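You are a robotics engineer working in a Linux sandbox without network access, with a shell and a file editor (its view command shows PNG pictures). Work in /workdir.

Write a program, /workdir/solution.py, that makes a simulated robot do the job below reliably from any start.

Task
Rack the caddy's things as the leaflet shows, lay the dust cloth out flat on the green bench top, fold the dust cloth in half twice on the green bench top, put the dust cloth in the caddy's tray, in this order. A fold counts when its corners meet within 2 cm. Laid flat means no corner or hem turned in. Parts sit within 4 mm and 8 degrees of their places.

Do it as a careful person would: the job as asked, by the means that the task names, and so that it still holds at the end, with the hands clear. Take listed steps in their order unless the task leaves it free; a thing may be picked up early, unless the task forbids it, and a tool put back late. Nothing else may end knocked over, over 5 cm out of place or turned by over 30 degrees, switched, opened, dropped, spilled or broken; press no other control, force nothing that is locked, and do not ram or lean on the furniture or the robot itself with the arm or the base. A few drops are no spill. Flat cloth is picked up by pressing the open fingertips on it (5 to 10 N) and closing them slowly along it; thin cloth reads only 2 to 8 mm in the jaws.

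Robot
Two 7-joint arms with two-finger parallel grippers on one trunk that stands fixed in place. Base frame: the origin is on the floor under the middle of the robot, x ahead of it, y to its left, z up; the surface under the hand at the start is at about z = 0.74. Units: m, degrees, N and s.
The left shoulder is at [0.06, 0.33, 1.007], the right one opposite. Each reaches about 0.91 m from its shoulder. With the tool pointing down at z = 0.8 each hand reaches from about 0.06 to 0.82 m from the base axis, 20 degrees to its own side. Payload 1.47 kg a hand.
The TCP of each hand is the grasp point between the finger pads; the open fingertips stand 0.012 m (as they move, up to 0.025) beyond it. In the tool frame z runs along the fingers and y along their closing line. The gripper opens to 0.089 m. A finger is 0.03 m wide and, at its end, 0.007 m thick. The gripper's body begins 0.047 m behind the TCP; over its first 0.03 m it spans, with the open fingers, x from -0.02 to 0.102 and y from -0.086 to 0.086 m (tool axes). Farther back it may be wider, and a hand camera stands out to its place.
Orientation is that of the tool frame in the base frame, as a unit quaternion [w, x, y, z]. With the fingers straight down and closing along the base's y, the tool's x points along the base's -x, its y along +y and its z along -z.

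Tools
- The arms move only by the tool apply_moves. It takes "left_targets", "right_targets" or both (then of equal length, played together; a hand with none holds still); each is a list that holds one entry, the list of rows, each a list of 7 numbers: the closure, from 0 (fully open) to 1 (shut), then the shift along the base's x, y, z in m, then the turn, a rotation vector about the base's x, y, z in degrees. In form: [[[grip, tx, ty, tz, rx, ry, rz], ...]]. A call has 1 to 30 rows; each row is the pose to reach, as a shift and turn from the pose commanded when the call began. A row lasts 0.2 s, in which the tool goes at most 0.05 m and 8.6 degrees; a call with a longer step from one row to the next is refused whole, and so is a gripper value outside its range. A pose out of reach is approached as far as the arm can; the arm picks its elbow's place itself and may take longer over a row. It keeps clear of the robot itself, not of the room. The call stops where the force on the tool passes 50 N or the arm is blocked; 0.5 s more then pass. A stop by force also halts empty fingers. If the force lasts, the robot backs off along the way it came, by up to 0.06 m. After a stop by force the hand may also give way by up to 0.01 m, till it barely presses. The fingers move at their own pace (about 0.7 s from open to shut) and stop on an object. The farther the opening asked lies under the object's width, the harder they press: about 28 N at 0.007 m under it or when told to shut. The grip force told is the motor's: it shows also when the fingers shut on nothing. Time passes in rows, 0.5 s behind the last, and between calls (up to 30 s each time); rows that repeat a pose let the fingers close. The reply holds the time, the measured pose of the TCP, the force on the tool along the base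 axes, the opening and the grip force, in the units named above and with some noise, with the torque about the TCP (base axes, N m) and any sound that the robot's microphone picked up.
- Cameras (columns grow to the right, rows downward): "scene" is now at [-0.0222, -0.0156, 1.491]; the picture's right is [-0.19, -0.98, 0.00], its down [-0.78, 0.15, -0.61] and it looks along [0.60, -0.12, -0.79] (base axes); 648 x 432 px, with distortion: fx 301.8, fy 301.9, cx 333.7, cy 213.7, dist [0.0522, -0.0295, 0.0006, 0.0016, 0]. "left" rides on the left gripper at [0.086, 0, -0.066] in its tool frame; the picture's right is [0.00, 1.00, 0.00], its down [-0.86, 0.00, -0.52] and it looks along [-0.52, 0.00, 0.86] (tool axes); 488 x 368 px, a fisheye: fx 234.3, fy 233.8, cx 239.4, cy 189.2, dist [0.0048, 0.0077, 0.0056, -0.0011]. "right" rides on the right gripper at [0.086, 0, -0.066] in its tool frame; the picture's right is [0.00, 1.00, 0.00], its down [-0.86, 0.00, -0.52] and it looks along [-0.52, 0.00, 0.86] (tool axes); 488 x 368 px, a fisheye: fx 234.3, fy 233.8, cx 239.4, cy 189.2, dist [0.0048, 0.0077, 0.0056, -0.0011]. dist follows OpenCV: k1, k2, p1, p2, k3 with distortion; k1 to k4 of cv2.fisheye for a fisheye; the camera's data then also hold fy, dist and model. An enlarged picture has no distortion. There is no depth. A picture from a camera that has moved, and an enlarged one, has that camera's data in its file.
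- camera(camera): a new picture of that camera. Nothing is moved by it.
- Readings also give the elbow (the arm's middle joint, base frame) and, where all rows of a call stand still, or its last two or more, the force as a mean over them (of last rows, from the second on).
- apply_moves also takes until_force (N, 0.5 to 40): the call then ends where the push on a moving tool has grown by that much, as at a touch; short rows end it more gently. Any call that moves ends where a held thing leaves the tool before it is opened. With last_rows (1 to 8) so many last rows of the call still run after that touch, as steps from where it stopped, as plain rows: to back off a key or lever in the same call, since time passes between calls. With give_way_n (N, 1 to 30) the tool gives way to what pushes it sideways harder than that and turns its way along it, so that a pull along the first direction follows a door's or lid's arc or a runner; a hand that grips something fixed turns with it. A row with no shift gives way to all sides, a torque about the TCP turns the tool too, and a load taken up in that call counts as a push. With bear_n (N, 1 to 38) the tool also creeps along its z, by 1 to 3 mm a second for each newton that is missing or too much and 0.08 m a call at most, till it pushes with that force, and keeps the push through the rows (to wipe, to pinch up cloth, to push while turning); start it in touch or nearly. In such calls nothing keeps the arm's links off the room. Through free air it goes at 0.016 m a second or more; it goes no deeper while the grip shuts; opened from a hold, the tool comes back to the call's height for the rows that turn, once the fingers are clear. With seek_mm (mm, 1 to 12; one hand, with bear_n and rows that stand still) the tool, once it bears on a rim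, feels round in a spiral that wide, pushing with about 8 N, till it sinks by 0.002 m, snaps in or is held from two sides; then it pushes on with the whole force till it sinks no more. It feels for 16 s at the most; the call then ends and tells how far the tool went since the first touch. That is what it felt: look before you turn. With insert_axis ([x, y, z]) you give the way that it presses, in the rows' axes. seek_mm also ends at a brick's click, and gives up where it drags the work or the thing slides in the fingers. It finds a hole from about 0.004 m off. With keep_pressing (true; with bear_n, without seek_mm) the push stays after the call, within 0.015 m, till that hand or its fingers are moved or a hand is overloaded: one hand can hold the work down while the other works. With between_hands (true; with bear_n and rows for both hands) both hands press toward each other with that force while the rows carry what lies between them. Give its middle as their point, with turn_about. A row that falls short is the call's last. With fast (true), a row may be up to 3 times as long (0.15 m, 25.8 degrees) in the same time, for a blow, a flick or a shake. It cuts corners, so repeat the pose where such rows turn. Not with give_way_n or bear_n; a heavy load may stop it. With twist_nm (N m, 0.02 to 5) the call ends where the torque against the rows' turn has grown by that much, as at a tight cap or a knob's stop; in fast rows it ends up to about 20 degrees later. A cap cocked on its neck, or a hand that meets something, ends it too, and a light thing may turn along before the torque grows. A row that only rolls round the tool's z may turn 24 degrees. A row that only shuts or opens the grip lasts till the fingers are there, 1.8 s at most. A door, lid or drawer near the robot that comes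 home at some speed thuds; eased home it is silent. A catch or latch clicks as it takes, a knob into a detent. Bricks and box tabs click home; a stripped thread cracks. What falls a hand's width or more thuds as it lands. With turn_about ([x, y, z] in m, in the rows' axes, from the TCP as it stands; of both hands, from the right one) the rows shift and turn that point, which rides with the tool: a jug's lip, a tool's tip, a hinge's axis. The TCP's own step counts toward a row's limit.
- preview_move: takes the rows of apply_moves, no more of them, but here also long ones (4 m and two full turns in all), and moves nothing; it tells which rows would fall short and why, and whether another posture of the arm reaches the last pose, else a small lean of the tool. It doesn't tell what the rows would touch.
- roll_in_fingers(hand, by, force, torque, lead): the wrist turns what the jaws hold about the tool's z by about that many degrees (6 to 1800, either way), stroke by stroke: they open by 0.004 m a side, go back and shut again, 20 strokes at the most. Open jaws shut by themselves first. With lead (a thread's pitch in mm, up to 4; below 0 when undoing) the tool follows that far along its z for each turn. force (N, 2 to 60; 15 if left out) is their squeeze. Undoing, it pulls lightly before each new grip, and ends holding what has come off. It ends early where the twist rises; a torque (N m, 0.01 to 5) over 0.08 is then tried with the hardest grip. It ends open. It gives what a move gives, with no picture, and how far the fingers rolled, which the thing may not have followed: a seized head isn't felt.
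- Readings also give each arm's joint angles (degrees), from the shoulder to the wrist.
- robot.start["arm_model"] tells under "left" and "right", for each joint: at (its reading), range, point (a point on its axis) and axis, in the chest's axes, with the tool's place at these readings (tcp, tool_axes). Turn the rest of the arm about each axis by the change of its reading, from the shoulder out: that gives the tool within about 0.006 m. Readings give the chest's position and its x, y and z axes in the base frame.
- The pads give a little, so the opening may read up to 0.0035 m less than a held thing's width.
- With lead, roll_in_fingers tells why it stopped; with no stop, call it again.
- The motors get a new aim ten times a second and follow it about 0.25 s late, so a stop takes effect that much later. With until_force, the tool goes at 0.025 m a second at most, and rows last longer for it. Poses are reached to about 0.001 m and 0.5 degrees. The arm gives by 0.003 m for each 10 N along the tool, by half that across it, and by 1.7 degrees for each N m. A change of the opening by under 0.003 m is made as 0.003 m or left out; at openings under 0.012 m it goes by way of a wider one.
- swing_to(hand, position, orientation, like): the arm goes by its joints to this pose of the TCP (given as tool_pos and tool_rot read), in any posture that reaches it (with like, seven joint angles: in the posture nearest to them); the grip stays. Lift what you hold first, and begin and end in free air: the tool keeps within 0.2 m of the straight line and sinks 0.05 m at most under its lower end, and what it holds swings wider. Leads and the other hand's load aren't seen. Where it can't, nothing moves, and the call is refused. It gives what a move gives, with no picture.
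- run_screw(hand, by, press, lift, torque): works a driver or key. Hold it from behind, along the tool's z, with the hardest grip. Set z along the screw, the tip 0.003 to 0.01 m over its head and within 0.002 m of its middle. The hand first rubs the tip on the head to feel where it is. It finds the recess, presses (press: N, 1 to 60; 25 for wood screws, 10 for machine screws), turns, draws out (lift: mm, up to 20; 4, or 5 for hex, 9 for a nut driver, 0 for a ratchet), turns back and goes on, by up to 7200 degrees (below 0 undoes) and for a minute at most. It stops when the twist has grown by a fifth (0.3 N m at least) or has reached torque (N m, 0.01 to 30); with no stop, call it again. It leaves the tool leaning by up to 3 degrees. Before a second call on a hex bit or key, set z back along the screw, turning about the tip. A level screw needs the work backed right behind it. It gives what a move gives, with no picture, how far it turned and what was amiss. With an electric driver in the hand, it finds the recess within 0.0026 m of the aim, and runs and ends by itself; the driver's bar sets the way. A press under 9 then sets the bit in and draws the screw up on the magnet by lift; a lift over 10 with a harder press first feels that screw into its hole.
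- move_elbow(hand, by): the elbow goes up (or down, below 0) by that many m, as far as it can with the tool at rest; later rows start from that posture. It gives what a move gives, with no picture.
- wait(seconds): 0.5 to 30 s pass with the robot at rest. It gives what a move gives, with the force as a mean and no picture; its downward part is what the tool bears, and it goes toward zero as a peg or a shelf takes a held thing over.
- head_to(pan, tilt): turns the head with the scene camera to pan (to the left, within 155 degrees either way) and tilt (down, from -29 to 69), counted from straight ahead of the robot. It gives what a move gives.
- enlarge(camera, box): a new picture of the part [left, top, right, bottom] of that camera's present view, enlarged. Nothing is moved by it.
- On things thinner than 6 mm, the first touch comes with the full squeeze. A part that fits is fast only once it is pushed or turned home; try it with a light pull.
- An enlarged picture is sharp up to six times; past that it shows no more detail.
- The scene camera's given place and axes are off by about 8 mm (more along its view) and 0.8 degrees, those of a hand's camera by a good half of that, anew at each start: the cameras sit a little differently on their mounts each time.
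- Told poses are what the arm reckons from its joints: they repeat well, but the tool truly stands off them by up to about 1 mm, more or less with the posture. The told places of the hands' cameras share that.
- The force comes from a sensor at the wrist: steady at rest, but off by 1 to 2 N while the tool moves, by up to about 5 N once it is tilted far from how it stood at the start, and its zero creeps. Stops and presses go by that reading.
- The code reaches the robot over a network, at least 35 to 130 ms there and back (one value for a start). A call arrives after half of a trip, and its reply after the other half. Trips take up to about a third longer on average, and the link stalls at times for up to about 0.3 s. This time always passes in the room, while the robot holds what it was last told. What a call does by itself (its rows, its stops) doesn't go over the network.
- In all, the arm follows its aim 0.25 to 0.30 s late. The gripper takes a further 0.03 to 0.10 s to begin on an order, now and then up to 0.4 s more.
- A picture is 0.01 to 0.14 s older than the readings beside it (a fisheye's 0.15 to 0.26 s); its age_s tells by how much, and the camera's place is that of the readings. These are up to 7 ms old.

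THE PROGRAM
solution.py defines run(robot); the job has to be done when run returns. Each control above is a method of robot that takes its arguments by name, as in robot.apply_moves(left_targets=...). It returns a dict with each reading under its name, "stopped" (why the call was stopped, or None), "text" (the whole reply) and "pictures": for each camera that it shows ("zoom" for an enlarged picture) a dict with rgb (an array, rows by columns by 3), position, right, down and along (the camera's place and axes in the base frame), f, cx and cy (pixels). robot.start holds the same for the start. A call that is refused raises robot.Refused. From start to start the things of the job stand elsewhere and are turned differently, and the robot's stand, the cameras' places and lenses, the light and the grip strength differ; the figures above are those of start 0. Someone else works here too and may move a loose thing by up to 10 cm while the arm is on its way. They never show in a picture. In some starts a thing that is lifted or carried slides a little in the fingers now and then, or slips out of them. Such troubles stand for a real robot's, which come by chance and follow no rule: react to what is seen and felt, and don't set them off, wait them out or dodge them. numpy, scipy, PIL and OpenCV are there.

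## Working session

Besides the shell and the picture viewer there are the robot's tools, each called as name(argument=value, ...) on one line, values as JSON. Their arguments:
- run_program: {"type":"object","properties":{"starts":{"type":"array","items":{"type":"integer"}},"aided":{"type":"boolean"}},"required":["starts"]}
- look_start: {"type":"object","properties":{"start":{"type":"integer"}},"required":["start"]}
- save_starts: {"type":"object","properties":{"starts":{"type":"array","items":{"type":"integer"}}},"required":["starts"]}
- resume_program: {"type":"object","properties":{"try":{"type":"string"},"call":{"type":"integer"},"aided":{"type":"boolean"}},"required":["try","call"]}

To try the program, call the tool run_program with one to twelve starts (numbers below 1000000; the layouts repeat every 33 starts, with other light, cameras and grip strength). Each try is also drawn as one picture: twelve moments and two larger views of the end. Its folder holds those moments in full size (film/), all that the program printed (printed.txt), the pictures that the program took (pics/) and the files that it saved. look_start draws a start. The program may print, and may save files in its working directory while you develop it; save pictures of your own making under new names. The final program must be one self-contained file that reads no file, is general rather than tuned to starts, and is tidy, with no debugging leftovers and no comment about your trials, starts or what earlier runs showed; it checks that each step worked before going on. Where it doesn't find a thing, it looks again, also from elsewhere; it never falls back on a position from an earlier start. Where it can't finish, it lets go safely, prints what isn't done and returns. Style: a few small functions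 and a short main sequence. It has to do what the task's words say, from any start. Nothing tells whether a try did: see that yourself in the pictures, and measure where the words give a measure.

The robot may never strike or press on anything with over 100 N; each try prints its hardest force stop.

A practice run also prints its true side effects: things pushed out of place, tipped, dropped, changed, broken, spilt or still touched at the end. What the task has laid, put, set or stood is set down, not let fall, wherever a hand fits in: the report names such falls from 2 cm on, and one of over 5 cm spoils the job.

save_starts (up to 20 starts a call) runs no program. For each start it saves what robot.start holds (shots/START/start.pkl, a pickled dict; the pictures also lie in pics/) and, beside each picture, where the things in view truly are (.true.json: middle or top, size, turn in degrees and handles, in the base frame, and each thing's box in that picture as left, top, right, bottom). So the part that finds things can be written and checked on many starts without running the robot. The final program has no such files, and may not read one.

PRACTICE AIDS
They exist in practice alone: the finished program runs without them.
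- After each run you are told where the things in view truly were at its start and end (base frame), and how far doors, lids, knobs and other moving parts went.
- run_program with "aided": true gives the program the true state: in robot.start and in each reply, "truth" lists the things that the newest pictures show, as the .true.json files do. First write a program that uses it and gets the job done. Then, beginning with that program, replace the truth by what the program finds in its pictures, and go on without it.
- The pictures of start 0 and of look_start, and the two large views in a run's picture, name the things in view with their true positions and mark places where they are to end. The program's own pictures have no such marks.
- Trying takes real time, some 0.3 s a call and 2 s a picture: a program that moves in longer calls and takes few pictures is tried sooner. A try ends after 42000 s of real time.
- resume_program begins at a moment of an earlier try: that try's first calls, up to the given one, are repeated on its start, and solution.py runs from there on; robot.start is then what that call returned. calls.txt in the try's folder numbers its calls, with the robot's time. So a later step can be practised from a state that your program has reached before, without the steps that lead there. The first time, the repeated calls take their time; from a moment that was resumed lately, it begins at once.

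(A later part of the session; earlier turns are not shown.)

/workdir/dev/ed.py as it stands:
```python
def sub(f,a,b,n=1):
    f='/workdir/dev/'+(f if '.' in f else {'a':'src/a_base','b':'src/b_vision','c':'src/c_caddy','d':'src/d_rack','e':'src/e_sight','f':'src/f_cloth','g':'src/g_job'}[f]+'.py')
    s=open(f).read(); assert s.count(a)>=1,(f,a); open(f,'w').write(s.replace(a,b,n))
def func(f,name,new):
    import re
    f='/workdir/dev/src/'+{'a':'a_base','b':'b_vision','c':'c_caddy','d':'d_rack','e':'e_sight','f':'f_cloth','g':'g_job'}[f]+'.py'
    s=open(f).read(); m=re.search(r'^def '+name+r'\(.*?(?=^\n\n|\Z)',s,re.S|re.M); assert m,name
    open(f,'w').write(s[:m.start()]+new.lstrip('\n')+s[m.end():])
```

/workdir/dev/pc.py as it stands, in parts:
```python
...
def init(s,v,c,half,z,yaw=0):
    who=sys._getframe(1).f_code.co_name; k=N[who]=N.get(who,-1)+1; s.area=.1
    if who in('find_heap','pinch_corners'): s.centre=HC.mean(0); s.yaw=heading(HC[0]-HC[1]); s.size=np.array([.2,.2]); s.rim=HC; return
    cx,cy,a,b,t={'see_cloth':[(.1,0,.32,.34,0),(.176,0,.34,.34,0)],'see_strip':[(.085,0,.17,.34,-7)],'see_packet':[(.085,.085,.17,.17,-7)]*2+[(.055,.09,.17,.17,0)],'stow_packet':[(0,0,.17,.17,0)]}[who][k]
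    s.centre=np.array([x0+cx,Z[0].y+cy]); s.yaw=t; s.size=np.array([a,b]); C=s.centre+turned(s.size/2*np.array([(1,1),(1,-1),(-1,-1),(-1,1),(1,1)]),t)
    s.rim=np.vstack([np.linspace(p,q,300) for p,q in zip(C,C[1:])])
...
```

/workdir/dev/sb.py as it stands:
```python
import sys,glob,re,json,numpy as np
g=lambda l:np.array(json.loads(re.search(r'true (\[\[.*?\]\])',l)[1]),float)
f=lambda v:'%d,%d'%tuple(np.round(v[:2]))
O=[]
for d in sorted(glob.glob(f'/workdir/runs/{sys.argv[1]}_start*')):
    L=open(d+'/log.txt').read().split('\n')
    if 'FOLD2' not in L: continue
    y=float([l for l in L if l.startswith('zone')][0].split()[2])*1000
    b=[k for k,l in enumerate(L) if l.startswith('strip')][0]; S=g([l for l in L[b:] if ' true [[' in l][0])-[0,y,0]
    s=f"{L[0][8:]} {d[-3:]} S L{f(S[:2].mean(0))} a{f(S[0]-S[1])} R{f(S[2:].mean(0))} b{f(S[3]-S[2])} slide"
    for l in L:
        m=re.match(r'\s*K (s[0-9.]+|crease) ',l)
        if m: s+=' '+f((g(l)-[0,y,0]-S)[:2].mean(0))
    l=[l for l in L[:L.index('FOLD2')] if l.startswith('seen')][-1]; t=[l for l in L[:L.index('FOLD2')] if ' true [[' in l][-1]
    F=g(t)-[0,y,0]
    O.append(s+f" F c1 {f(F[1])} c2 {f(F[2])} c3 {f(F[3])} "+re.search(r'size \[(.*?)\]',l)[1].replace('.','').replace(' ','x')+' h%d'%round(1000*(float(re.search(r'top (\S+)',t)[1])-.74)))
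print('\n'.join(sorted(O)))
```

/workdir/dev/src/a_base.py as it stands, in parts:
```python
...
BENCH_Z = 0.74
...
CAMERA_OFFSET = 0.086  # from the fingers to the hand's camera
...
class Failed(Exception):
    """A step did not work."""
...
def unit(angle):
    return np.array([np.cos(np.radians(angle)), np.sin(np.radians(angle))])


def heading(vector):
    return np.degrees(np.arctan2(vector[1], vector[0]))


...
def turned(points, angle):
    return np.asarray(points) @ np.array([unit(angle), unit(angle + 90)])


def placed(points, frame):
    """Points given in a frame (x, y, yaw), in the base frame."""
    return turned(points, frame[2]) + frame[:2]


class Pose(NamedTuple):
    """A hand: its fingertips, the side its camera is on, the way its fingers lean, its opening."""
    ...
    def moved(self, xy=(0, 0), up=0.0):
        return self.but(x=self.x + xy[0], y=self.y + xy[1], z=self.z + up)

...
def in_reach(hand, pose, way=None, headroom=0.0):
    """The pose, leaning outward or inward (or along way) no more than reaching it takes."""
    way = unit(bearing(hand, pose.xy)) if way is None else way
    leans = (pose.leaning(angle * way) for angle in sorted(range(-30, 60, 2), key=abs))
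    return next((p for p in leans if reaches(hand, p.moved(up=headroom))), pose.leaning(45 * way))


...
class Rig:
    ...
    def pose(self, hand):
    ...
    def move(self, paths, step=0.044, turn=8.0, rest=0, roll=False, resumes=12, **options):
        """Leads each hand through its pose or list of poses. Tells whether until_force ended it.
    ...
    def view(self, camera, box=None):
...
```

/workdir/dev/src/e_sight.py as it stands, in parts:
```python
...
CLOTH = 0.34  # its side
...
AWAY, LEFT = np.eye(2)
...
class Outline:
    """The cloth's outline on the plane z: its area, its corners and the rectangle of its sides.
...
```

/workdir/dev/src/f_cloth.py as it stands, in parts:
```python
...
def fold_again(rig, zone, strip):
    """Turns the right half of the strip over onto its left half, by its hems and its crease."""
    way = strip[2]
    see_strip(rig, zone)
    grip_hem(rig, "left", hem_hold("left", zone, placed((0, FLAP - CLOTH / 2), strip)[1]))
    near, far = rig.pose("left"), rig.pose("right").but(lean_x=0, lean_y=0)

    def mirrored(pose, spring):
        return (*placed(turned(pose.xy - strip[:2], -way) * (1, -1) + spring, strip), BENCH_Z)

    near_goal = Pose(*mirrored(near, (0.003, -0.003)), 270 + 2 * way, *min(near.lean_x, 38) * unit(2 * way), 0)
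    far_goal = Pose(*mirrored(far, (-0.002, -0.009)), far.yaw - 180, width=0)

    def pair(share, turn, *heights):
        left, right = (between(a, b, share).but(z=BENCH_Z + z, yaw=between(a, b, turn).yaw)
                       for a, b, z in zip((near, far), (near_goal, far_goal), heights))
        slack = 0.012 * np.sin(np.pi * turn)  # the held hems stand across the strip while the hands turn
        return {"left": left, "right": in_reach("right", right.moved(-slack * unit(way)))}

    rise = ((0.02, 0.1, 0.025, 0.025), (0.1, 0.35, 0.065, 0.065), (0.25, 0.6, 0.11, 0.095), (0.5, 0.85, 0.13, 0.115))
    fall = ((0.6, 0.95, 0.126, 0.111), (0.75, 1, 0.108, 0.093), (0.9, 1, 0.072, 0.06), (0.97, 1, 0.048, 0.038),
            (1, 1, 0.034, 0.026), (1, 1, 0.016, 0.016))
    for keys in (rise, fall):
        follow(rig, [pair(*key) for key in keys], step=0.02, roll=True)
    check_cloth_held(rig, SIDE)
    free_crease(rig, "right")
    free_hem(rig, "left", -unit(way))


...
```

```bash
cd /workdir; dev/py sa.py 050 -v; dev/py sb.py 050; grep -h -E "NOTE|LOST|PUT BACK|FAILED|STOPPED|nudged" runs/050_*/log.txt | cut -c1-100 | sort | uniq -c | sort -rn | head; dev/py pv.py 050 1038,1048,1057,1059,1062,1064,1067,1069,1073,1076,1082,1086
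```

```text
050/1038 f F 3,10 -9,-4 -2,-1 | P 2,9 -10,-4 -3,2 | I 1,8 -6,-4 1,4 =19 14
050/1048 f F 1,11 0,9 11,12 | P 1,11 -1,10 10,15 | I -2,6 6,12 16,19 =17 24
050/1057 f F 4,9 -7,-3 1,-1 | P 3,9 -7,-3 1,-1 | I 0,9 -8,3 0,3 =16 10
050/1059 f F 2,8 -7,-4 -2,5 | P 1,9 -7,-1 -2,7 | I -2,15 -4,2 1,11 =16 14
050/1062 f F 2,10 -6,15 -2,16 | P 2,9 -5,16 -3,18 | I -1,12 -8,19 -4,19 =16 22
050/1064 f F 3,10 -2,-4 5,2 | P 1,10 -3,-3 3,3 | I -1,9 -1,2 5,7 =18 10
050/1067 f F 2,5 1,8 20,12 | P 1,5 1,9 18,13 | I -3,6 5,15 21,17 =24 27
050/1069 f F 0,7 -3,-9 4,-3 | P 0,8 -3,-6 5,1 | I -6,8 3,-1 12,6 =17 20
050/1073 f F 3,10 -1,5 7,11 | P 2,10 -2,6 7,13 | I -2,9 2,10 8,16 =15 19
050/1076 f F 0,9 -7,-1 2,3 | P -1,8 -7,0 1,5 | I -4,11 0,8 7,11 =16 14
050/1082 f F 5,10 -3,6 3,4 | P 4,10 -3,10 1,6 | I 2,12 -2,15 -1,8 =11 14
050/1086 f F 4,11 0,9 7,6 | P 3,11 0,12 6,8 | I -1,12 1,15 8,11 =12 15
variant f 12 spread F 16.4 H 17.1
  F      y [9.2 2.2 5.5] sd [1.7 7.  5.8] x [ 2.4 -3.7  4.5] sd [1.5 3.2 6.1]
  P      y [9.1 3.8 7.5] sd [1.6 7.1 5.8] x [ 1.6 -3.9  3.7] sd [1.3 3.2 5.8] dy [-0.1  1.6  2. ] sd [0.6 1.3 1. ]
  grip2  y [9.1 7.6 9.5] sd [1.8 7.3 5.4] x [ 1.2 -1.6  2.3] sd [1.8 2.8 4.7] dy [0.  3.8 2. ] sd [0.7 1.5 1.2]
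  laid   y [9.6 7.4 9.4] sd [2.2 7.5 5.7] x [-2.1  0.3  2.8] sd [3.7 0.7 1.9] dy [ 0.5 -0.2 -0.1] sd [1.8 1.1 0.9]
  I      y [ 9.8  8.  11. ] sd [2.6 7.1 5.4] x [-1.6 -1.   6.2] sd [2.1 4.5 7.1] dy [0.2 0.6 1.6] sd [2.1 2.1 1.1]
f 038 S L14,190 a3,9 R-29,-147 b0,4 slide 0,0 F c1 10,185 c2 1,181 c3 8,184 172x147 h27
f 048 S L11,183 a2,10 R-24,-152 b5,1 slide -6,-8 F c1 5,171 c2 5,180 c3 16,183 167x160 h29
f 057 S L15,188 a4,9 R-29,-147 b2,4 slide 1,0 F c1 13,184 c2 6,181 c3 14,183 170x165 h24
f 059 S L16,186 a1,8 R-28,-148 b-2,1 slide 0,-1 F c1 13,181 c2 6,177 c3 11,186 169x162 h25
f 062 S L8,184 a1,10 R-30,-152 b-1,2 slide 4,-2 F c1 9,177 c2 3,192 c3 7,193 170x169 h25
f 064 S L14,188 a2,11 R-28,-148 b-1,3 slide 0,0 F c1 10,182 c2 8,178 c3 15,184 167x159 h31
f 067 S L9,183 a2,6 R-20,-154 b11,-3 slide 0,-6 F c1 7,175 c2 8,183 c3 27,187 165x164 h32
f 069 S L10,188 a0,7 R-24,-150 b-1,1 slide 2,2 F c1 11,186 c2 8,177 c3 15,183 167x155 h30
f 073 S L12,183 a3,10 R-24,-152 b1,1 slide -2,-6 F c1 8,173 c2 7,178 c3 15,184 166x161 h30
f 076 S L12,188 a0,8 R-28,-149 b2,2 slide 0,0 F c1 10,183 c2 3,182 c3 12,186 169x158 h32
f 082 S L16,188 a5,10 R-29,-148 b2,7 slide -4,-2 F c1 7,180 c2 4,186 c3 10,184 171x162 h28
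f 086 S L11,190 a4,11 R-30,-148 b2,7 slide -4,-5 F c1 1,179 c2 1,188 c3 8,185 170x159 h25
      2 STOPPED stopped in row 4 (right hand): the held thing left the tool; the commanded pose is now the m
      2 NOTE set down
      1 nudged [0.355 0.135]
      1 nudged [0.349 0.181]
      1 nudged [ 0.343 -0.185]
      1 STOPPED stopped in row 8 (right hand): the held thing left the tool; the commanded pose is now the m
      1 STOPPED stopped in row 6 (right hand): the held thing left the tool; the commanded pose is now the m
      1 PUT BACK t=165.5 r:[0.4521, -0.3586, 0.8259] [91.0, -0.0, 0.0] F[0.0, 0.3, 0.6] T[-0.02, 0.02, 0.0] 
      1 NOTE WRONG sponge 0.2363
      1 LOST t=59.0 r:[0.7139, -0.1337, 0.8378] [144.0, -0.0, 0.0] F[-0.1, -0.1, -0.2] T[0.01, -0.02, 0.01] 
```

View /tmp/a.png

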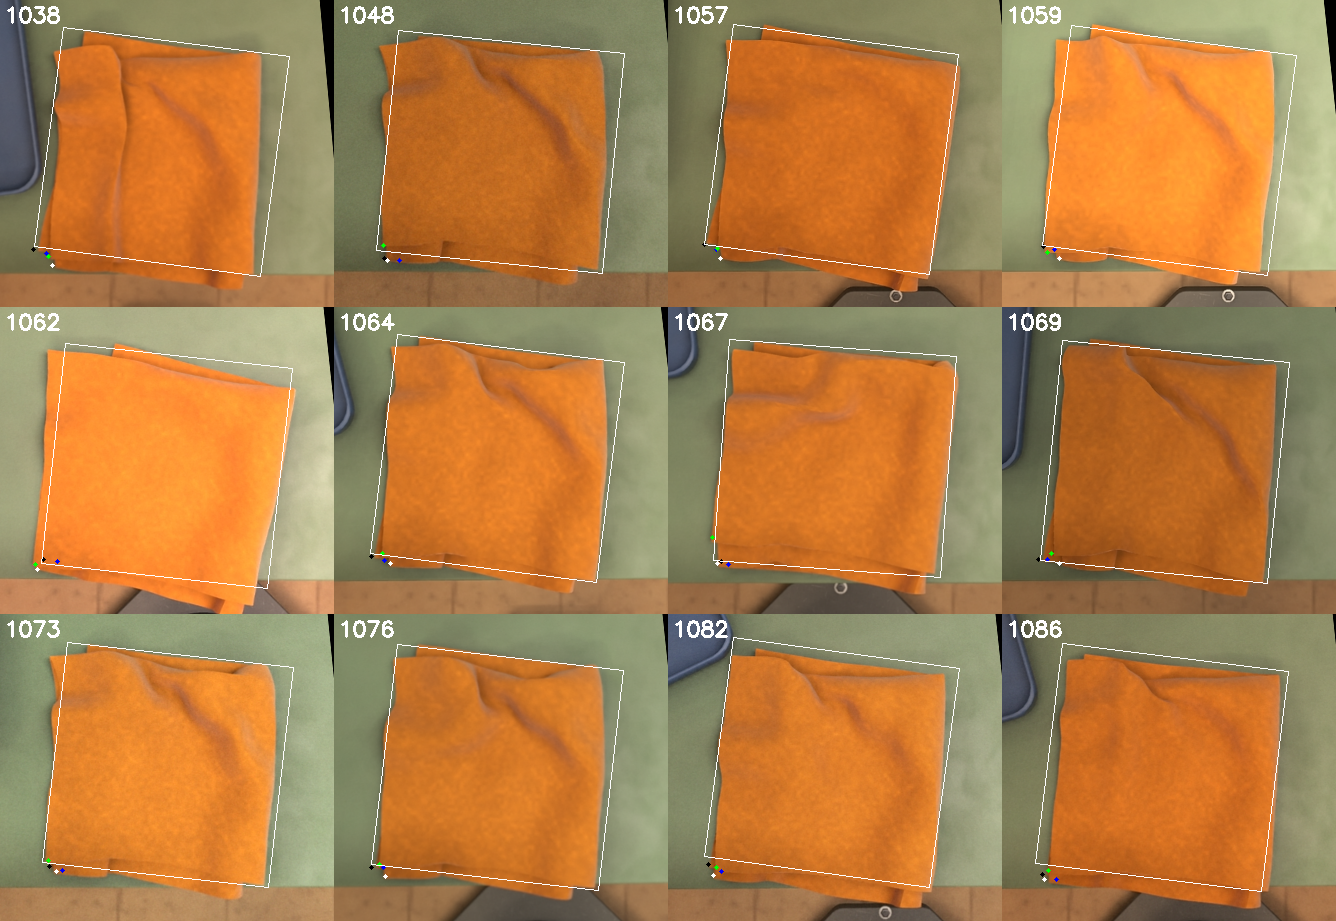

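```bash
cd /workdir; cat > dev/rg.py <<'E'
import sys,glob,re,json,numpy as np
np.set_printoptions(suppress=True,precision=2,linewidth=200)
g=lambda l:np.array(json.loads(re.search(r'true (\[\[.*?\]\])',l)[1]),float)
R=[]
for run in sys.argv[1].split(','):
  for d in sorted(glob.glob(f'/workdir/runs/{run}_start*')):
    L=open(d+'/log.txt').read().split('\n')
    if 'FOLD2' not in L: continue
    y=float([l for l in L if l.startswith('zone')][0].split()[2])*1000
    b=[k for k,l in enumerate(L) if l.startswith('strip')][0]; S=g([l for l in L[b:] if ' true [[' in l][0])-[0,y,0]
    F=g([l for l in L[:L.index('FOLD2')] if ' true [[' in l][-1])-[0,y,0]
    Q=g([l for l in L[:L.index('FLAT')] if ' true [[' in l][-1])-[0,y,0]
    m=np.array(re.search(r'corners \[(.*?)\]',L[b])[1].split(),float)-[0,y]
    pin=[l for l in L[L.index('FLAT'):] if l.startswith('pinched')][0]
    P=np.array([json.loads(x) for x in re.findall(r'[lr]:(\[.*?\])',pin)])*1000
    R.append(dict(v=run+L[0][8:],s=d[-4:],S=S,F=F,Q=Q,m=m,pc=P[:,1].mean()-y))
R=[r for r in R if np.abs(r['F'][2:,0].mean()-r['F'][:2,0].mean())<14 and r['v'] not in('049g','048b','048c','048d')]
V=np.array([r['v'] for r in R]); S=np.array([r['S'] for r in R]); F=np.array([r['F'] for r in R]); Q=np.array([r['Q'] for r in R])
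def dm(x):
    x=np.array(x,float)
    for v in set(V): x[V==v]-=x[V==v].mean(0)
    return x
n=len(R); dof=n-len(set(V)); print(n,dof)
sd=lambda x,k=0:np.sqrt((dm(x)**2).sum(0)/(dof-k))
X={'Ly':S[:,:2,1].mean(1),'Ry':S[:,2:,1].mean(1),'Lx':S[:,:2,0].mean(1),'Rx':S[:,2:,0].mean(1),'c2':S[:,2,1],'c1':S[:,1,1],'bx':S[:,3,0]-S[:,2,0],'by':S[:,3,1]-S[:,2,1],'cen':S[...,1].mean(1),'yaw':S[:,:2,0].mean(1)-S[:,2:,0].mean(1),'pinch':Q[...,1].mean(1)-[r['pc'] for r in R],'m':[r['m'][1] for r in R]}
print({k:round(float(sd(v)),1) for k,v in X.items()})
def reg(name,y,ks):
    A=np.array([dm(X[k]) for k in ks]).T; c=np.linalg.lstsq(A,dm(y),rcond=None)[0]
    print(name,'sd %.1f'%sd(y),dict(zip(ks,c.round(2).tolist())),'-> %.1f'%sd(dm(y)-A@c,len(ks)))
oy=F[:,2:,1].mean(1)-F[:,:2,1].mean(1); ox=F[:,2:,0].mean(1)-F[:,:2,0].mean(1)
for ks in(['Ly'],['c1'],['cen'],['Ly','Ry'],['c1','c2'],['cen','yaw'],['m'],['pinch']): reg('oy',oy,ks)
for ks in(['Lx'],['Rx'],['Lx','Rx'],['cen']): reg('ox',ox,ks)
reg('slide',F[:,:2,1].mean(1)-X['Ly'],['cen']); reg('top',F[:,2:,1].mean(1),['Ry'])
reg('Fbx',F[:,3,0]-F[:,2,0],['bx','by','yaw']); reg('Fby',F[:,3,1]-F[:,2,1],['bx','by','yaw'])
reg('cen',X['cen'],['pinch','yaw']); reg('Ly',X['Ly'],['m'])
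print('meas err',sd([r['m']-r['S'][:2,:2].mean(0) for r in R]))
E
dev/py rg.py 044,045,048,049,050
```

```text
46 38
{'Ly': 1.7, 'Ry': 1.6, 'Lx': 2.0, 'Rx': 2.4, 'c2': 1.9, 'c1': 2.1, 'bx': 2.5, 'by': 2.3, 'cen': 1.6, 'yaw': 3.3, 'pinch': 1.2, 'm': 4.1}
oy sd 5.6 {'Ly': -2.45} -> 3.7
oy sd 5.6 {'c1': -2.2} -> 3.3
oy sd 5.6 {'cen': -2.64} -> 3.6
oy sd 5.6 {'Ly': -1.7, 'Ry': -0.92} -> 3.7
oy sd 5.6 {'c1': -1.51, 'c2': -1.29} -> 2.8
oy sd 5.6 {'cen': -3.02, 'yaw': 0.31} -> 3.6
oy sd 5.6 {'m': -0.26} -> 5.6
oy sd 5.6 {'pinch': -2.46} -> 4.9
ox sd 4.7 {'Lx': -0.7} -> 4.5
ox sd 4.7 {'Rx': 1.07} -> 3.9
ox sd 4.7 {'Lx': -0.6, 'Rx': 1.03} -> 3.8
ox sd 4.7 {'cen': -1.84} -> 3.6
slide sd 2.6 {'cen': 0.87} -> 2.2
top sd 3.3 {'Ry': -0.72} -> 3.1
Fbx sd 4.0 {'bx': 1.11, 'by': -0.32, 'yaw': 0.13} -> 2.8
Fby sd 4.4 {'bx': 0.12, 'by': -0.97, 'yaw': 0.1} -> 4.0
cen sd 1.6 {'pinch': 0.92, 'yaw': 0.37} -> 0.7
Ly sd 1.7 {'m': 0.16} -> 1.6
meas err [2.99 3.8 ]
```

```bash
cd /workdir; cat dev/src/e_sight.py; cat >> dev/rg.py <<'E'
X['c0']=S[:,0,1]; X['rs']=S[:,2:,1].min(1); X['ln']=S[:,:2,0].min(1); X['rn']=S[:,2:,0].min(1)
for ks in(['c0'],['c0','rs'],['c0','rs','ln','rn']): reg('oy',oy,ks)
for ks in(['c0','rs'],['c0','rs','ln','rn'],['cen','Lx','Rx']): reg('ox',ox,ks)
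E
dev/py rg.py 044,045,048,049,050 | tail -6
```

```text
# --------------------------------------------------------- seeing the cloth

CLOTH = 0.34  # its side
CLOTH_COLOUR = (170, 102, 32)
AWAY, LEFT = np.eye(2)
NEAR, FAR = -1, 1


class Outline:
    """The cloth's outline on the plane z: its area, its corners and the rectangle of its sides.

    Wood in the shade is nearly as orange, so the window (centre, half, yaw) should leave the caddy out.
    """

    def __init__(self, view, centre, half, z, yaw=0.0):
        points = placed(grid(0, half, 0.001), np.r_[centre, yaw])
        mask = likeness(cv2.GaussianBlur(view.plan(points, z), (0, 0), 1.0), CLOTH_COLOUR, 0.42) > 0.5
        mask = cv2.morphologyEx(mask.astype(np.uint8), cv2.MORPH_OPEN, np.ones((5, 5)))
        mask = cv2.morphologyEx(mask, cv2.MORPH_CLOSE, np.ones((15, 15)))
        contours, _ = cv2.findContours(mask, cv2.RETR_EXTERNAL, cv2.CHAIN_APPROX_NONE)
        contour = max(contours, key=cv2.contourArea, default=None)
        self.area = 0 if contour is None else cv2.contourArea(contour) * 1e-6
        if self.area < 0.1 * CLOTH ** 2:
            raise Failed("the cloth was not found")
        self.rim = points[contour[:, 0, 1], contour[:, 0, 0]]
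        middle, _, angle = cv2.minAreaRect(np.float32(1000 * self.rim))
        box = np.r_[np.array(middle) / 1000, wrap(angle, 0, 90)]
        local = turned(self.rim - box[:2], -box[2])
        central = abs(local) < 0.7 * local.max(axis=0)
        sides = np.array([[np.median(local[central[:, 1 - k] & (sign * local[:, k] > 0), k]) for k in (0, 1)]
                          for sign in (-1, 1)])
        self.centre, self.yaw, self.size = placed(sides.mean(axis=0), box), box[2], sides[1] - sides[0]

    def point(self, away, left):
        return placed((away, left), np.r_[self.centre, self.yaw])

    def corner(self, end, side):
        return self.rim[np.argmax(self.rim @ turned((end, 1.3 * side), self.yaw))]

    def near_side(self, y):
        return np.median([self.rim[abs(self.rim[:, 1] - y - step) < 0.002, 0].min() for step in (-0.01, 0, 0.01)])

    def dent(self):
        """How far the worst corner or hem falls short of the spread cloth's."""
        local = abs(turned(self.rim - self.centre, -self.yaw))
        corners = [distance(self.rim, self.point(end * CLOTH / 2, side * CLOTH / 2)).min()
                   for end in (NEAR, FAR) for side in SIDE.values()]
        return max(CLOTH / 2 - local.max(axis=1).min(), *corners, *(CLOTH - self.size))


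def bench_edge(view, y):
    """Where the bench's green top begins."""
    points = grid((0.45, y), (0.27, 0.2), 0.001)
    rgb = view.plan(points, BENCH_Z)
    green = np.percentile(rgb @ [-1, 2, -1] / (rgb.sum(axis=2) + 1), 60, axis=0) > 0.09
    first = np.flatnonzero(np.convolve(green, np.ones(20), "valid") == 20)
    if not first.size:
        raise Failed("the bench was not found")
    return points[0, first[0], 0] + 0.006


def nearest_obstacle(view, zone):
    """The nearest point where the bare bench ends behind the zone."""
    points = grid((zone.edge + 0.35, zone.y), (0.1, CLOTH / 2 + 0.015), 0.002)
    covered = likeness(cv2.GaussianBlur(view.plan(points, BENCH_Z), (0, 0), 1.0), BENCH_COLOUR, 0.19) < 0.5
    covered = cv2.erode(covered.astype(np.uint8), np.ones((13, 3), np.uint8), anchor=(0, 6))
    covered[:, -1] = 1
    row = covered.argmax(axis=1).argmin()
    return points[row, covered[row].argmax()]
oy sd 5.6 {'c0': -1.59} -> 4.8
oy sd 5.6 {'c0': -0.43, 'rs': -1.99} -> 3.6
oy sd 5.6 {'c0': -0.57, 'rs': -1.67, 'ln': -0.84, 'rn': -0.41} -> 3.2
ox sd 4.7 {'c0': -0.51, 'rs': -1.16} -> 3.7
ox sd 4.7 {'c0': -0.01, 'rs': -1.29, 'ln': -0.39, 'rn': 0.73} -> 3.5
ox sd 4.7 {'cen': -1.26, 'Lx': -0.24, 'Rx': 0.62} -> 3.4
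```

```bash
cd /workdir; cat dev/src/a_base.py | sed -n 1,330p
```

```text
"""Racks the paint caddy's things, then spreads, folds and stows the dust cloth.

Lengths are in metres and angles in degrees, in the base frame unless said otherwise.
"""
import re
from contextlib import suppress
from dataclasses import dataclass
from typing import NamedTuple

import cv2
import numpy as np
from scipy.ndimage import map_coordinates
from scipy.spatial.transform import Rotation

BENCH_Z = 0.74
OPEN = 0.089
TIP = 0.0245  # from the TCP to the ends of the shut fingers
CAMERA_OFFSET = 0.086  # from the fingers to the hand's camera
SIDE = {"left": 1, "right": -1}
SHOULDER = {"left": np.array([0.06, 0.33, 1.007]), "right": np.array([0.06, -0.33, 1.007])}


class Failed(Exception):
    """A step did not work."""


# ------------------------------------------------------------------ geometry

def unit(angle):
    return np.array([np.cos(np.radians(angle)), np.sin(np.radians(angle))])


def heading(vector):
    return np.degrees(np.arctan2(vector[1], vector[0]))


def wrap(angle, about=0.0, period=360.0):
    return (angle - about + period / 2) % period - period / 2 + about


def distance(a, b):
    return np.linalg.norm(np.subtract(a, b), axis=-1)


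def turned(points, angle):
    return np.asarray(points) @ np.array([unit(angle), unit(angle + 90)])


def placed(points, frame):
    """Points given in a frame (x, y, yaw), in the base frame."""
    return turned(points, frame[2]) + frame[:2]


class Pose(NamedTuple):
    """A hand: its fingertips, the side its camera is on, the way its fingers lean, its opening."""
    x: float
    y: float
    z: float
    yaw: float
    lean_x: float = 0.0
    lean_y: float = 0.0
    width: float = OPEN

    @property
    def xy(self):
        return np.array(self[:2])

    @property
    def rotation(self):
        lean = Rotation.from_rotvec([self.lean_y, -self.lean_x, 0], degrees=True)
        return lean * Rotation.from_euler("xz", [180, self.yaw], degrees=True)

    @property
    def tcp(self):
        return self[:3] - self.rotation.apply([0, 0, TIP])

    def but(self, **changes):
        return self._replace(**changes)

    def moved(self, xy=(0, 0), up=0.0):
        return self.but(x=self.x + xy[0], y=self.y + xy[1], z=self.z + up)

    def leaning(self, lean):
        return self.but(lean_x=self.lean_x + lean[0], lean_y=self.lean_y + lean[1])


def between(start, end, share):
    return Pose(*np.add(start, share * np.subtract(end, start)))


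def bearing(hand, xy):
    return heading(xy - SHOULDER[hand][:2])


def reaches(hand, pose):
    """Whether the arm can stretch or fold to this pose without winding up its wrist."""
    axis = pose.rotation.apply([0, 0, 1])
    wrist = pose.tcp - 0.247 * axis - SHOULDER[hand]
    stretch = np.hypot(wrist @ axis, np.linalg.norm(np.cross(wrist, axis)) - 0.076)
    return 0.18 < stretch < 0.635 and abs(wrap(pose.yaw - bearing(hand, pose.xy))) < 168


def in_reach(hand, pose, way=None, headroom=0.0):
    """The pose, leaning outward or inward (or along way) no more than reaching it takes."""
    way = unit(bearing(hand, pose.xy)) if way is None else way
    leans = (pose.leaning(angle * way) for angle in sorted(range(-30, 60, 2), key=abs))
    return next((p for p in leans if reaches(hand, p.moved(up=headroom))), pose.leaning(45 * way))


# -------------------------------------------------------------------- robot

class Rig:
    """The robot, moved by absolute poses, with what is known about its cameras."""

    def __init__(self, robot):
        self.robot = robot
        self.readings = dict(robot.start)
        self.widths = dict.fromkeys(SIDE, OPEN)
        self.mounts = {camera: np.zeros(6) for camera in ("scene", *SIDE)}
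        self.gains = {}

    def call(self, tool, **arguments):
        try:
            reply = getattr(self.robot, tool)(**arguments)
        except self.robot.Refused as refusal:
            raise Failed(f"{tool} was refused: {refusal}") from None
        self.readings.update(reply)
        return reply

    def pose(self, hand):
        rotation = Rotation.from_quat(np.roll(self.readings[hand + "_tool_rot"], -1))
        fingers = rotation.apply([0, 0, 1])
        tip = self.readings[hand + "_tool_pos"] + TIP * fingers
        lean = unit(heading(fingers)) * np.degrees(np.arctan2(np.hypot(*fingers[:2]), -fingers[2]))
        upright = Rotation.from_rotvec([-lean[1], lean[0], 0], degrees=True) * rotation
        yaw = wrap(heading(upright.apply([1, 0, 0])), bearing(hand, tip[:2]))
        return Pose(*tip, yaw, *lean, self.widths[hand])

    def gap(self, hand):
        return self.readings[hand + "_gripper_width"]

    def presses(self, hand):
        return self.readings[hand + "_grip_force"] > 1.5

    def holds(self, hand, width):
        """Whether the jaws press on something about this wide."""
        return self.presses(hand) and 0.6 * width < self.gap(hand) < width + 0.003

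    def empty(self, hand):
        """Whether the fingers have shut on nothing."""
        return self.gap(hand) < 0.0006

    def move(self, paths, step=0.044, turn=8.0, rest=0, roll=False, resumes=12, **options):
        """Leads each hand through its pose or list of poses. Tells whether until_force ended it.

        A hand never turns its camera toward its own shoulder, unless roll asks for the shortest turns.
        """
        keys = np.stack([np.vstack([self.pose(hand), path]) for hand, path in paths.items()], axis=1)
        for k, hand in enumerate(paths):
            yaws = [wrap(key[3], bearing(hand, key[:2])) for key in keys[:, k]]
            keys[:, k, 3] = np.unwrap(yaws, period=360) if roll else yaws
        rows = []
        for a, b in zip(keys, keys[1:]):
            count = max(1, distance(a[:, :3], b[:, :3]).max() / step, distance(a[:, 3:6], b[:, 3:6]).max() / turn)
            rows += list(np.linspace(a, b, int(np.ceil(count)) + 1)[1:])
        rows += [keys[-1]] * rest
        origin = keys[0]
        while rows:
            count = next((n for n, row in enumerate(rows) if n == 30 or abs(row - origin)[:, 3].max() > 160), len(rows))
            stop = self._play(list(paths), origin, rows[:count], options) or ""
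            if "left the tool" in stop and resumes:  # callers check their grip once the move is over
                left = np.array(rows[int(re.search(r"row (\d+)", stop)[1]) - 1:])
                return self.move(dict(zip(paths, left.swapaxes(0, 1))), step, turn, 0, roll, resumes - 1, **options)
            if "as much as was asked" in stop:
                return True
            if stop:
                raise Failed(stop)
            origin, rows = rows[count - 1], rows[count:]
        return False

    def _play(self, hands, origin, rows, options):
        targets = {}
        for k, hand in enumerate(hands):
            start, poses = Pose(*origin[k]), [Pose(*row[k]) for row in rows]
            targets[hand + "_targets"] = [np.array([
                [np.clip(1 - p.width / OPEN, 0, 1), *(p.tcp - start.tcp),
                 *(p.rotation * start.rotation.inv()).as_rotvec(degrees=True)] for p in poses]).tolist()]
            self.widths[hand] = poses[-1].width
        return self.call("apply_moves", **targets, **options)["stopped"]

    def grip(self, hand, width):
        self.move({hand: self.pose(hand).but(width=width)})

    def let_go(self, hand, width, height):
        self.grip(hand, width)
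        pose = self.pose(hand)
        self.move({hand: [pose.moved(up=0.03), in_reach(hand, pose.but(z=max(height, pose.z + 0.04)))]})

    def swing(self, hand, pose, like=None):
        """Goes to the pose by the joints; where the arm finds no way, from higher up and farther out."""
        way = bearing(hand, pose.xy)
        like = like or [-SIDE[hand] * way, 10, 0, 100, 0, 70, SIDE[hand] * wrap(pose.yaw - way)]
        for _ in range(4):
            with suppress(Failed):
                return self.call("swing_to", hand=hand, position=pose.tcp.tolist(), like=[float(a) for a in like],
                                 orientation=np.roll(pose.rotation.as_quat(), 1).tolist())
            self.move({hand: in_reach(hand, self.pose(hand).moved((0, 0.03 * SIDE[hand]), 0.04))})
        raise Failed(f"the {hand} arm found no way")

    def park(self, hand):
        self.swing(hand, Pose(0.22, 0.68 * SIDE[hand], 1.06, 65 * SIDE[hand]))

    def view(self, camera, box=None):
        if box is None:
            picture = self.call("camera", camera=camera)["pictures"][camera]
        else:
            picture = self.call("enlarge", camera=camera, box=box)["pictures"]["zoom"]
        view = View(picture, self.mounts[camera])
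        if camera not in self.gains:
            self.gains[camera] = BENCH_COLOUR / bench_colour(view)
        view.rgb *= self.gains[camera]
        return view
```

```bash
cd /workdir; sed -n 1,110p dev/src/b_vision.py; cat dev/kc.sh; wc -l dev/kin*.py dev/kc*.py 2>/dev/null
```

```text
# ------------------------------------------------------------------- vision

BENCH_COLOUR = np.array([105, 120, 85], np.float32)  # all pictures are balanced to this


class View:
    """A picture and its camera. mount is the camera's shift and turn from its told place."""

    def __init__(self, picture, mount):
        self.picture, self.mount = picture, mount
        self.rgb = picture["rgb"].astype(np.float32) + 1
        self.axes = np.array([picture["right"], picture["down"], picture["along"]])
        self.position = np.array(picture["position"])

    def pixels(self, points, mount=None):
        mount = self.mount if mount is None else mount
        local = ((points - self.position) @ self.axes.T - mount[:3]) @ Rotation.from_rotvec(mount[3:]).as_matrix()
        flat = local[..., :2] / np.maximum(local[..., 2:], 1e-3)
        radius = np.linalg.norm(flat, axis=-1, keepdims=True) + 1e-9
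        model, k = self.picture.get("model"), self.picture.get("dist")
        if model == "fisheye":
            angle = np.arctan(radius)
            flat = flat * angle / radius * np.polyval([*k[::-1], 1], angle ** 2)
        elif model == "radial":
            square, skew = np.minimum(radius ** 2, 2.5), np.array([k[3], k[2]])
            flat = flat * (np.polyval([k[4], k[1], k[0], 1], square) + 2 * (flat @ skew)[..., None]) + square * skew
        focus = [self.picture["f"], self.picture.get("fy", self.picture["f"])]
        return flat * focus + [self.picture["cx"], self.picture["cy"]]

    def plan(self, points, z):
        """The colours at these points of a level plane; black outside the picture."""
        pixels = self.pixels(np.dstack([points, np.full(points.shape[:2], z)]))
        return cv2.remap(self.rgb, pixels.astype(np.float32), None, cv2.INTER_LINEAR)


def grid(centre, half, cell):
    """Points of a level rectangle: x along the columns, y along the rows."""
    x, y = (np.arange(-h, h, cell) for h in np.broadcast_to(half, 2))
    return np.dstack(np.meshgrid(x, y)) + centre


def chroma(rgb):
    rgb = np.log(np.maximum(rgb, 1.0))
    return rgb[..., ::2] - rgb[..., 1:2]


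def likeness(rgb, colour, spread):
    return np.exp(-0.5 * (distance(chroma(rgb), chroma(np.array(colour, float))) / spread) ** 2)


def bench_colour(view):
    """The commonest of the greener colours on the plane of the bench."""
    rgb = view.plan(grid((0.7, 0), (0.3, 0.55), 0.008), BENCH_Z).reshape(-1, 3)
    rgb = rgb[rgb.min(axis=1) > 20]
    greenness = -chroma(rgb).max(axis=1)
    return np.median(rgb[greenness > np.percentile(greenness, 98) - 0.09], axis=0)


def side_edges(corners, z, count):
    """Edge samples (x, y, z, inward x, inward y) along a face that lies left of these corners."""
    samples = []
    for a, b in zip(corners, corners[1:]):
        inward = unit(heading(np.subtract(b, a)) + 90)
        samples += [(*point, z, *inward) for point in np.linspace(a, b, count + 2)[1:-1]]
    return np.array(samples)


def box_edges(centre, half, z, count, hole=False):
    corners = centre + np.multiply(half, [(-1, -1), (1, -1), (1, 1), (-1, 1), (-1, -1)])
    return side_edges(corners[::-1] if hole else corners, z, count)


def round_edges(centre, radius, z, count, hole=False):
    outward = unit(np.arange(count) * 360 / count).T
    return np.c_[centre + radius * outward, np.full(count, z), outward if hole else -outward]


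def edges_at(edges, frame):
    return np.c_[placed(edges[:, :2], frame), edges[:, 2], turned(edges[:, 3:], frame[2])]


def match_edges(shade, points, edges, yaws):
    """For each point of a plan: how well a bright face with these edges fits there, and at what yaw."""
    cell = points[0, 1, 0] - points[0, 0, 0]
    slope = np.dstack(np.gradient(cv2.GaussianBlur(shade.astype(np.float32), (0, 0), 1.0))[::-1])
    slope /= np.linalg.norm(slope, axis=2, keepdims=True) + 4
    half = int(distance(edges[:, :2], 0).max() / cell) + 2
    scores = []
    for yaw in yaws:
        samples = edges_at(edges, (0, 0, yaw))
        kernel = np.zeros((2 * half + 1, 2 * half + 1, 2), np.float32)
        np.add.at(kernel, tuple(np.round(samples[:, 1::-1].T / cell).astype(int) + half), samples[:, 3:])
        scores.append(sum(cv2.filter2D(slope[..., i], -1, kernel[..., i], borderType=cv2.BORDER_CONSTANT)
                          for i in range(2)) / len(edges))
    return np.max(scores, axis=0), np.array(yaws)[np.argmax(scores, axis=0)]


def trace_edges(view, shade, edges, mount, span):
    """Seeks the edges within span pixels: which are found, where, their normals, how many are in view."""
    points, inward = edges[:, :3], np.c_[edges[:, 3:], np.zeros(len(edges))]
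    pixels = view.pixels(points, mount)
    along = view.pixels(points + 1e-3 * np.cross(inward, [0, 0, 1]), mount) - pixels
    along /= np.linalg.norm(along, axis=1, keepdims=True) + 1e-9
    across = along[:, ::-1] * [1, -1]
    offsets = np.arange(-span, span + 0.1, 0.5)
    lines = [pixels[:, None] + offsets[:, None] * across[:, None] + s * along[:, None] for s in (-1.5, 0, 1.5)]
    values = map_coordinates(shade, np.array(lines).T[::-1], order=1, cval=-1e4).mean(axis=2).T
    slope = np.gradient(values, 0.5, axis=1)
#!/bin/bash
cd /workdir/dev; seq 0 32 | xargs -P8 -n1 ./py kcheck.py /workdir/dev/pc.py 2>&1| grep -v "bad 0\|PRESS\|call 7 \|push_back\|VARIANT\|^[A-Z0-9]*$\|^zone\|^foot\|^nudged\|^taut\|^strip\|^RACKED" | cut -c1-110 | sed 's/call [0-9]*//; s/[0-9]* t [0-9]* calls.*/-/' | sort | uniq -c | sort -rn | head -${1:-12}
  45 dev/kin.py
   5 dev/kcheck.py
  50 total
```

```bash
cd /workdir/dev; cat > l.py <<'E'
from ed import *
func('f','see_strip','''def see_corner(rig, strip, side, turn):
    """Where the strip's corner on this side is, seen along the fingers of the left hand, which is turned so."""
    guess, yaw = np.r_[placed((0, side * CLOTH / 2), strip), strip[2]], strip[2] + turn
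    lean = 20 * (side < 0)  # away from the right hand
    spot = guess[:2] - CAMERA_OFFSET * unit(yaw) - 0.14 * np.sin(np.radians(lean)) * unit(strip[2])
    rig.move({"left": Pose(*spot, BENCH_Z + 0.14 * np.cos(np.radians(lean)), yaw, *lean * unit(strip[2]))}, rest=1)
    outline = Outline(rig.view("left"), placed((0.09, -side * 0.05), guess), (0.13, 0.09), BENCH_Z + 0.002, strip[2])
    if outline.size[0] > CLOTH / 2 + 0.02:
        raise Failed("the hems of the first fold do not meet")
    return outline.square_corner(guess)


def see_strip(rig, strip):
    """Measures the frame of the middle of the hems. Seeing one corner both ways round tells how the camera sits."""
    rig.move({"left": in_reach("left", rig.pose("left").moved(0.03 * LEFT, 0.06))})
    left, right, again = (see_corner(rig, strip, side, turn) for side, turn in ((1, -90), (-1, -90), (1, 90)))
    return np.r_[(right + again) / 2, heading(left - right) - 90]
''')
sub('f','''    way = strip[2]
    see_strip(rig, zone)
''','''    strip = see_strip(rig, strip)
    way = strip[2]
''')
sub('e','''    def near_side(self, y):''','''    def square_corner(self, guess):
        """Where the two hems cross that run along the axes of this frame from near its origin."""
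        local = turned(self.rim - guess[:2], -guess[2])
        hems = [local[(abs(local[:, k]) < 0.018) & (abs(abs(local[:, 1 - k]) - 0.028) < 0.008), k] for k in (0, 1)]
        return placed([np.median(hem) if hem.size else 0 for hem in hems], guess)

    def near_side(self, y):''')
E
python3 l.py; cat kcheck.py kin.py | cut -c1-220; sed -n 1,200p pc.py | tail -5 | cut -c1-200; ls
```

```text
"""Kinematic check of solution.py with perception stubbed by the given patch file."""
import sys,os; sys.path.insert(0,'/workdir/dev')
from fake import *
for i in map(int,sys.argv[2:]):
    os.makedirs(f'/tmp/f/start{i}',exist_ok=True);os.chdir(f'/tmp/f/start{i}');ns={};exec(open('/workdir/solution.py').read(),ns);f=Fake(i);ns['F']=f;exec(open(sys.argv[1]).read(),ns);ns['run'](f);print(i,'t',round(f.r['
import numpy as np, pickle
from scipy.spatial.transform import Rotation as Rot
class Arm:
    def __init__(s,m,chest):
        s.at=np.array(m['at']);s.rng=np.array(m['range']);s.pt=np.array(m['point'])+chest;s.ax=np.array(m['axis']);s.ax/=np.linalg.norm(s.ax,axis=1)[:,None]
        s.tcp=np.array(m['tcp'])+chest;s.R=np.array(m['tool_axes']).T
    def fk(s,q):
        R=np.eye(3);t=np.zeros(3);pts=[];axs=[]
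        Rs=Rot.from_rotvec(s.ax*np.radians(q-s.at)[:,None]).as_matrix()
        for i in range(7):
            pts.append(R@s.pt[i]+t);axs.append(R@s.ax[i])
            t=t+R@(s.pt[i]-Rs[i]@s.pt[i]);R=R@Rs[i]
        return R@s.tcp+t,R@s.R,np.array(pts),np.array(axs)
    def ik(s,p,R,q0,n=60):
        q=np.array(q0,float)
        for _ in range(n):
            P,Q,pts,axs=s.fk(q)
            e=np.r_[p-P,0.3*Rot.from_matrix(R@Q.T).as_rotvec()]
            if np.linalg.norm(e)<2e-4: break
            J=np.r_[np.cross(axs,P-pts).T,0.3*axs.T]
            dq=np.degrees(J.T@np.linalg.solve(J@J.T+4e-4*np.eye(6),e))
            q=np.clip(q+dq*min(1,20/np.abs(dq).max()),s.rng[:,0]+2,s.rng[:,1]-2)
        return q,np.linalg.norm(e)
def down(yaw,lean=0,toward=0):
    R=Rot.from_euler('z',yaw,degrees=True)*Rot.from_euler('x',180,degrees=True)
    a=np.radians(toward)
    return (Rot.from_rotvec(np.radians(lean)*np.array([np.sin(a),-np.cos(a),0]))*R).as_matrix()
def arms(i=0):
    d=pickle.load(open(f'/workdir/shots/{i}/start.pkl','rb'))
    return {h:Arm(d['arm_model'][h],np.array(d['chest position'])) for h in('left','right')}
if __name__=='__main__':
    A=arms()
    d=pickle.load(open(f'/workdir/shots/9/start.pkl','rb'))
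    for h in A: print(A[h].fk(np.array(d[h+'_joint angles']))[:2],d[h+'_tool_pos'])
    for h,sg in(('left',1),('right',-1)):
        q,e=A[h].ik(np.array([0.25,0.65*sg,1.05]),down(60*sg),[-60,-15,0,115,0,80,0]);print(h,q.round(),e)
    for z in(0.75,0.85,0.95,1.05):
      for lean in(0,15,30,45,60):
        r=0.5;q=np.array([0,0,0,110,0,60,0.])
        while True:
            q2,e=A['right'].ik(np.array([0.06+r,-0.33,z]),down(0,lean),q)
            if e>1e-3:break
            q=q2;r+=0.005
        print(z,lean,round(r-0.005,3),q.round(),end=' | ')
      print()
def mv(s,p,*a,**k):
    b=F.bad; F.bad=min(F.bad,0); r=_mv(s,p,*a,**k)
    if F.bad: print('   in',sys._getframe(1).f_code.co_name,sys._getframe(2).f_code.co_name,F.bad)
    F.bad+=b; return r or 'until_force' in k
Rig.move=mv
br.py
brief.py
build.sh
bundle.py
cam.py
cl0.py
cl1.py
cl2.py
cl3.py
cl4.py
cu.py
cz.py
debug.py
dr.py
ed.py
f_cloth_019.py
f_cloth_020.py
f_cloth_021.py
f_cloth_023.py
f_cloth_024.py
f_cloth_025.py
f_cloth_038.py
f_cloth_045.py
fake.py
final_v1.py
final_v3.py
fz.py
judge.py
k.py
k2.py
kc.sh
kcheck.py
kin.py
l.py
l2.py
last.sh
lib0.py
load.py
logs.sh
lost.py
m_029.py
m_034.py
m_035.py
m_036.py
m_037.py
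m_044.py
m_045.py
m_048.py
m_049.py
m_050.py
m_14.py
m_all.py
m_cloth.py
m_drop.py
m_kin.py
m_r1.py
m_r2.py
m_rack.py
m_sl.py
m_turn.py
maps.py
multi.py
mz.py
nat.py
old027
pc.py
pf.py
pk.py
plans.py
pv.py
py
res.py
rg.py
rl.py
rp.py
sa.py
sb.py
sc.py
sheet.py
show.py
src
st.py
st2.py
st3.py
st4.py
st5.py
st6.py
st7.py
st8.py
st9.py
t1.py
t2.py
t3.py
v.py
x.sh
zi.py
```

```bash
cd /workdir/dev; cat pc.py | cut -c1-220; grep -n "CLOSE" -B12 fake.py | cut -c1-220
```

```text
import types
note=lambda *a:None; Rig.view=lambda *a:None; _corners=lambda *a:None; _tray=lambda *a:None
peek=closeup=lambda *a:None; _seen=lambda *a:None; _log=lambda *a:None; Rig.gap=lambda *a:0.003; Rig.holds=lambda *a:True
T=[t for t in F.r['truth'] if t['name']=="caddy's tray"][0]; fr=np.r_[T['top'][:2],T['yaw']]
CL=[t for t in F.r['truth'] if t['name']=="dust cloth"][0]; HC=np.array(CL['own_corners'])[:,:2]; x0=[t for t in F.r['truth'] if t['name']=="green bench top"][0]['top'][0]-.32
SV=types.SimpleNamespace(frame=fr,racked=[],loose={i:placed(p,fr) for i,p in enumerate([(.073,.073),(-.073,.073),(.073,-.073),(-.073,-.073)])})
def find_caddy(r): r.park("right"); r.swing("right",overview(fr,bearing("right",fr[:2]))); return fr
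DRAW_AT=0; fit_caddy=lambda *a:None; calibrate=lambda r,f:f; bench_edge=lambda *a:x0
def rack_things(r,s,e): return slide_caddy(r,s,racking_spot(s,e))
def survey_caddy(r,*a): r.move({'right':overview(SV.frame,bearing('right',SV.frame[:2]))}); return SV
def slide_caddy(r,s,g): SV.frame=np.array(g); return SV
NO=[0]; Z=[0]; N={}
def nearest_obstacle(v,z):
    NO[0]+=1; Z[0]=z; return np.array([x0+(.33 if NO[0]==1 else .4),z.y+.1])
def init(s,v,c,half,z,yaw=0):
    who=sys._getframe(1).f_code.co_name; k=N[who]=N.get(who,-1)+1; s.area=.1
    if who in('find_heap','pinch_corners'): s.centre=HC.mean(0); s.yaw=heading(HC[0]-HC[1]); s.size=np.array([.2,.2]); s.rim=HC; return
    cx,cy,a,b,t={'see_cloth':[(.1,0,.32,.34,0),(.176,0,.34,.34,0)],'see_strip':[(.085,0,.17,.34,-7)],'see_packet':[(.085,.085,.17,.17,-7)]*2+[(.055,.09,.17,.17,0)],'stow_packet':[(0,0,.17,.17,0)]}[who][k]
    s.centre=np.array([x0+cx,Z[0].y+cy]); s.yaw=t; s.size=np.array([a,b]); C=s.centre+turned(s.size/2*np.array([(1,1),(1,-1),(-1,-1),(-1,1),(1,1)]),t)
    s.rim=np.vstack([np.linspace(p,q,300) for p,q in zip(C,C[1:])])
Outline.__init__=init
_mv=Rig.move
def mv(s,p,*a,**k):
    b=F.bad; F.bad=min(F.bad,0); r=_mv(s,p,*a,**k)
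    if F.bad: print('   in',sys._getframe(1).f_code.co_name,sys._getframe(2).f_code.co_name,F.bad)
    F.bad+=b; return r or 'until_force' in k
Rig.move=mv
10-    def pose(s,h):
11-        w,x,y,z=s.r[h+'_tool_rot'];return np.array(s.r[h+'_tool_pos']),Rot.from_quat([x,y,z,w])
12-    def set(s,h,p,R,q0=None):
13-        q,e=s.A[h].ik(p,R.as_matrix(),s.r[h+'_joint angles'] if q0 is None else q0)
14-        if e>0.002: s.bad+=1;print('UNREACHABLE call',s.calls,h,p.round(3),round(e,3),q.round()) if s.bad<2 else 0
15-        x,y,z,w=R.as_quat();s.r[h+'_tool_pos']=p.tolist();s.r[h+'_tool_rot']=[w,x,y,z];s.r[h+'_joint angles']=q.tolist()
16-    def clear(s):
17-        P=[]
18-        for h in s.A:
19-            t,R,pts,_=s.A[h].fk(np.array(s.r[h+'_joint angles']));c=[pts[3],pts[5],pts[6],t-0.06*R[:,2]]
20-            P.append(np.concatenate([np.linspace(a,b,8) for a,b in zip(c,c[1:])]))
21-        d=np.linalg.norm(P[0][:,None]-P[1],axis=2).min()
22:        if d<0.13: print('ARMS CLOSE call',s.calls,round(d,3),[f.name for f in __import__('traceback').extract_stack() if f.name not in('wrapped','mv','move','_play','call','apply_moves','clear')][-3:])
```

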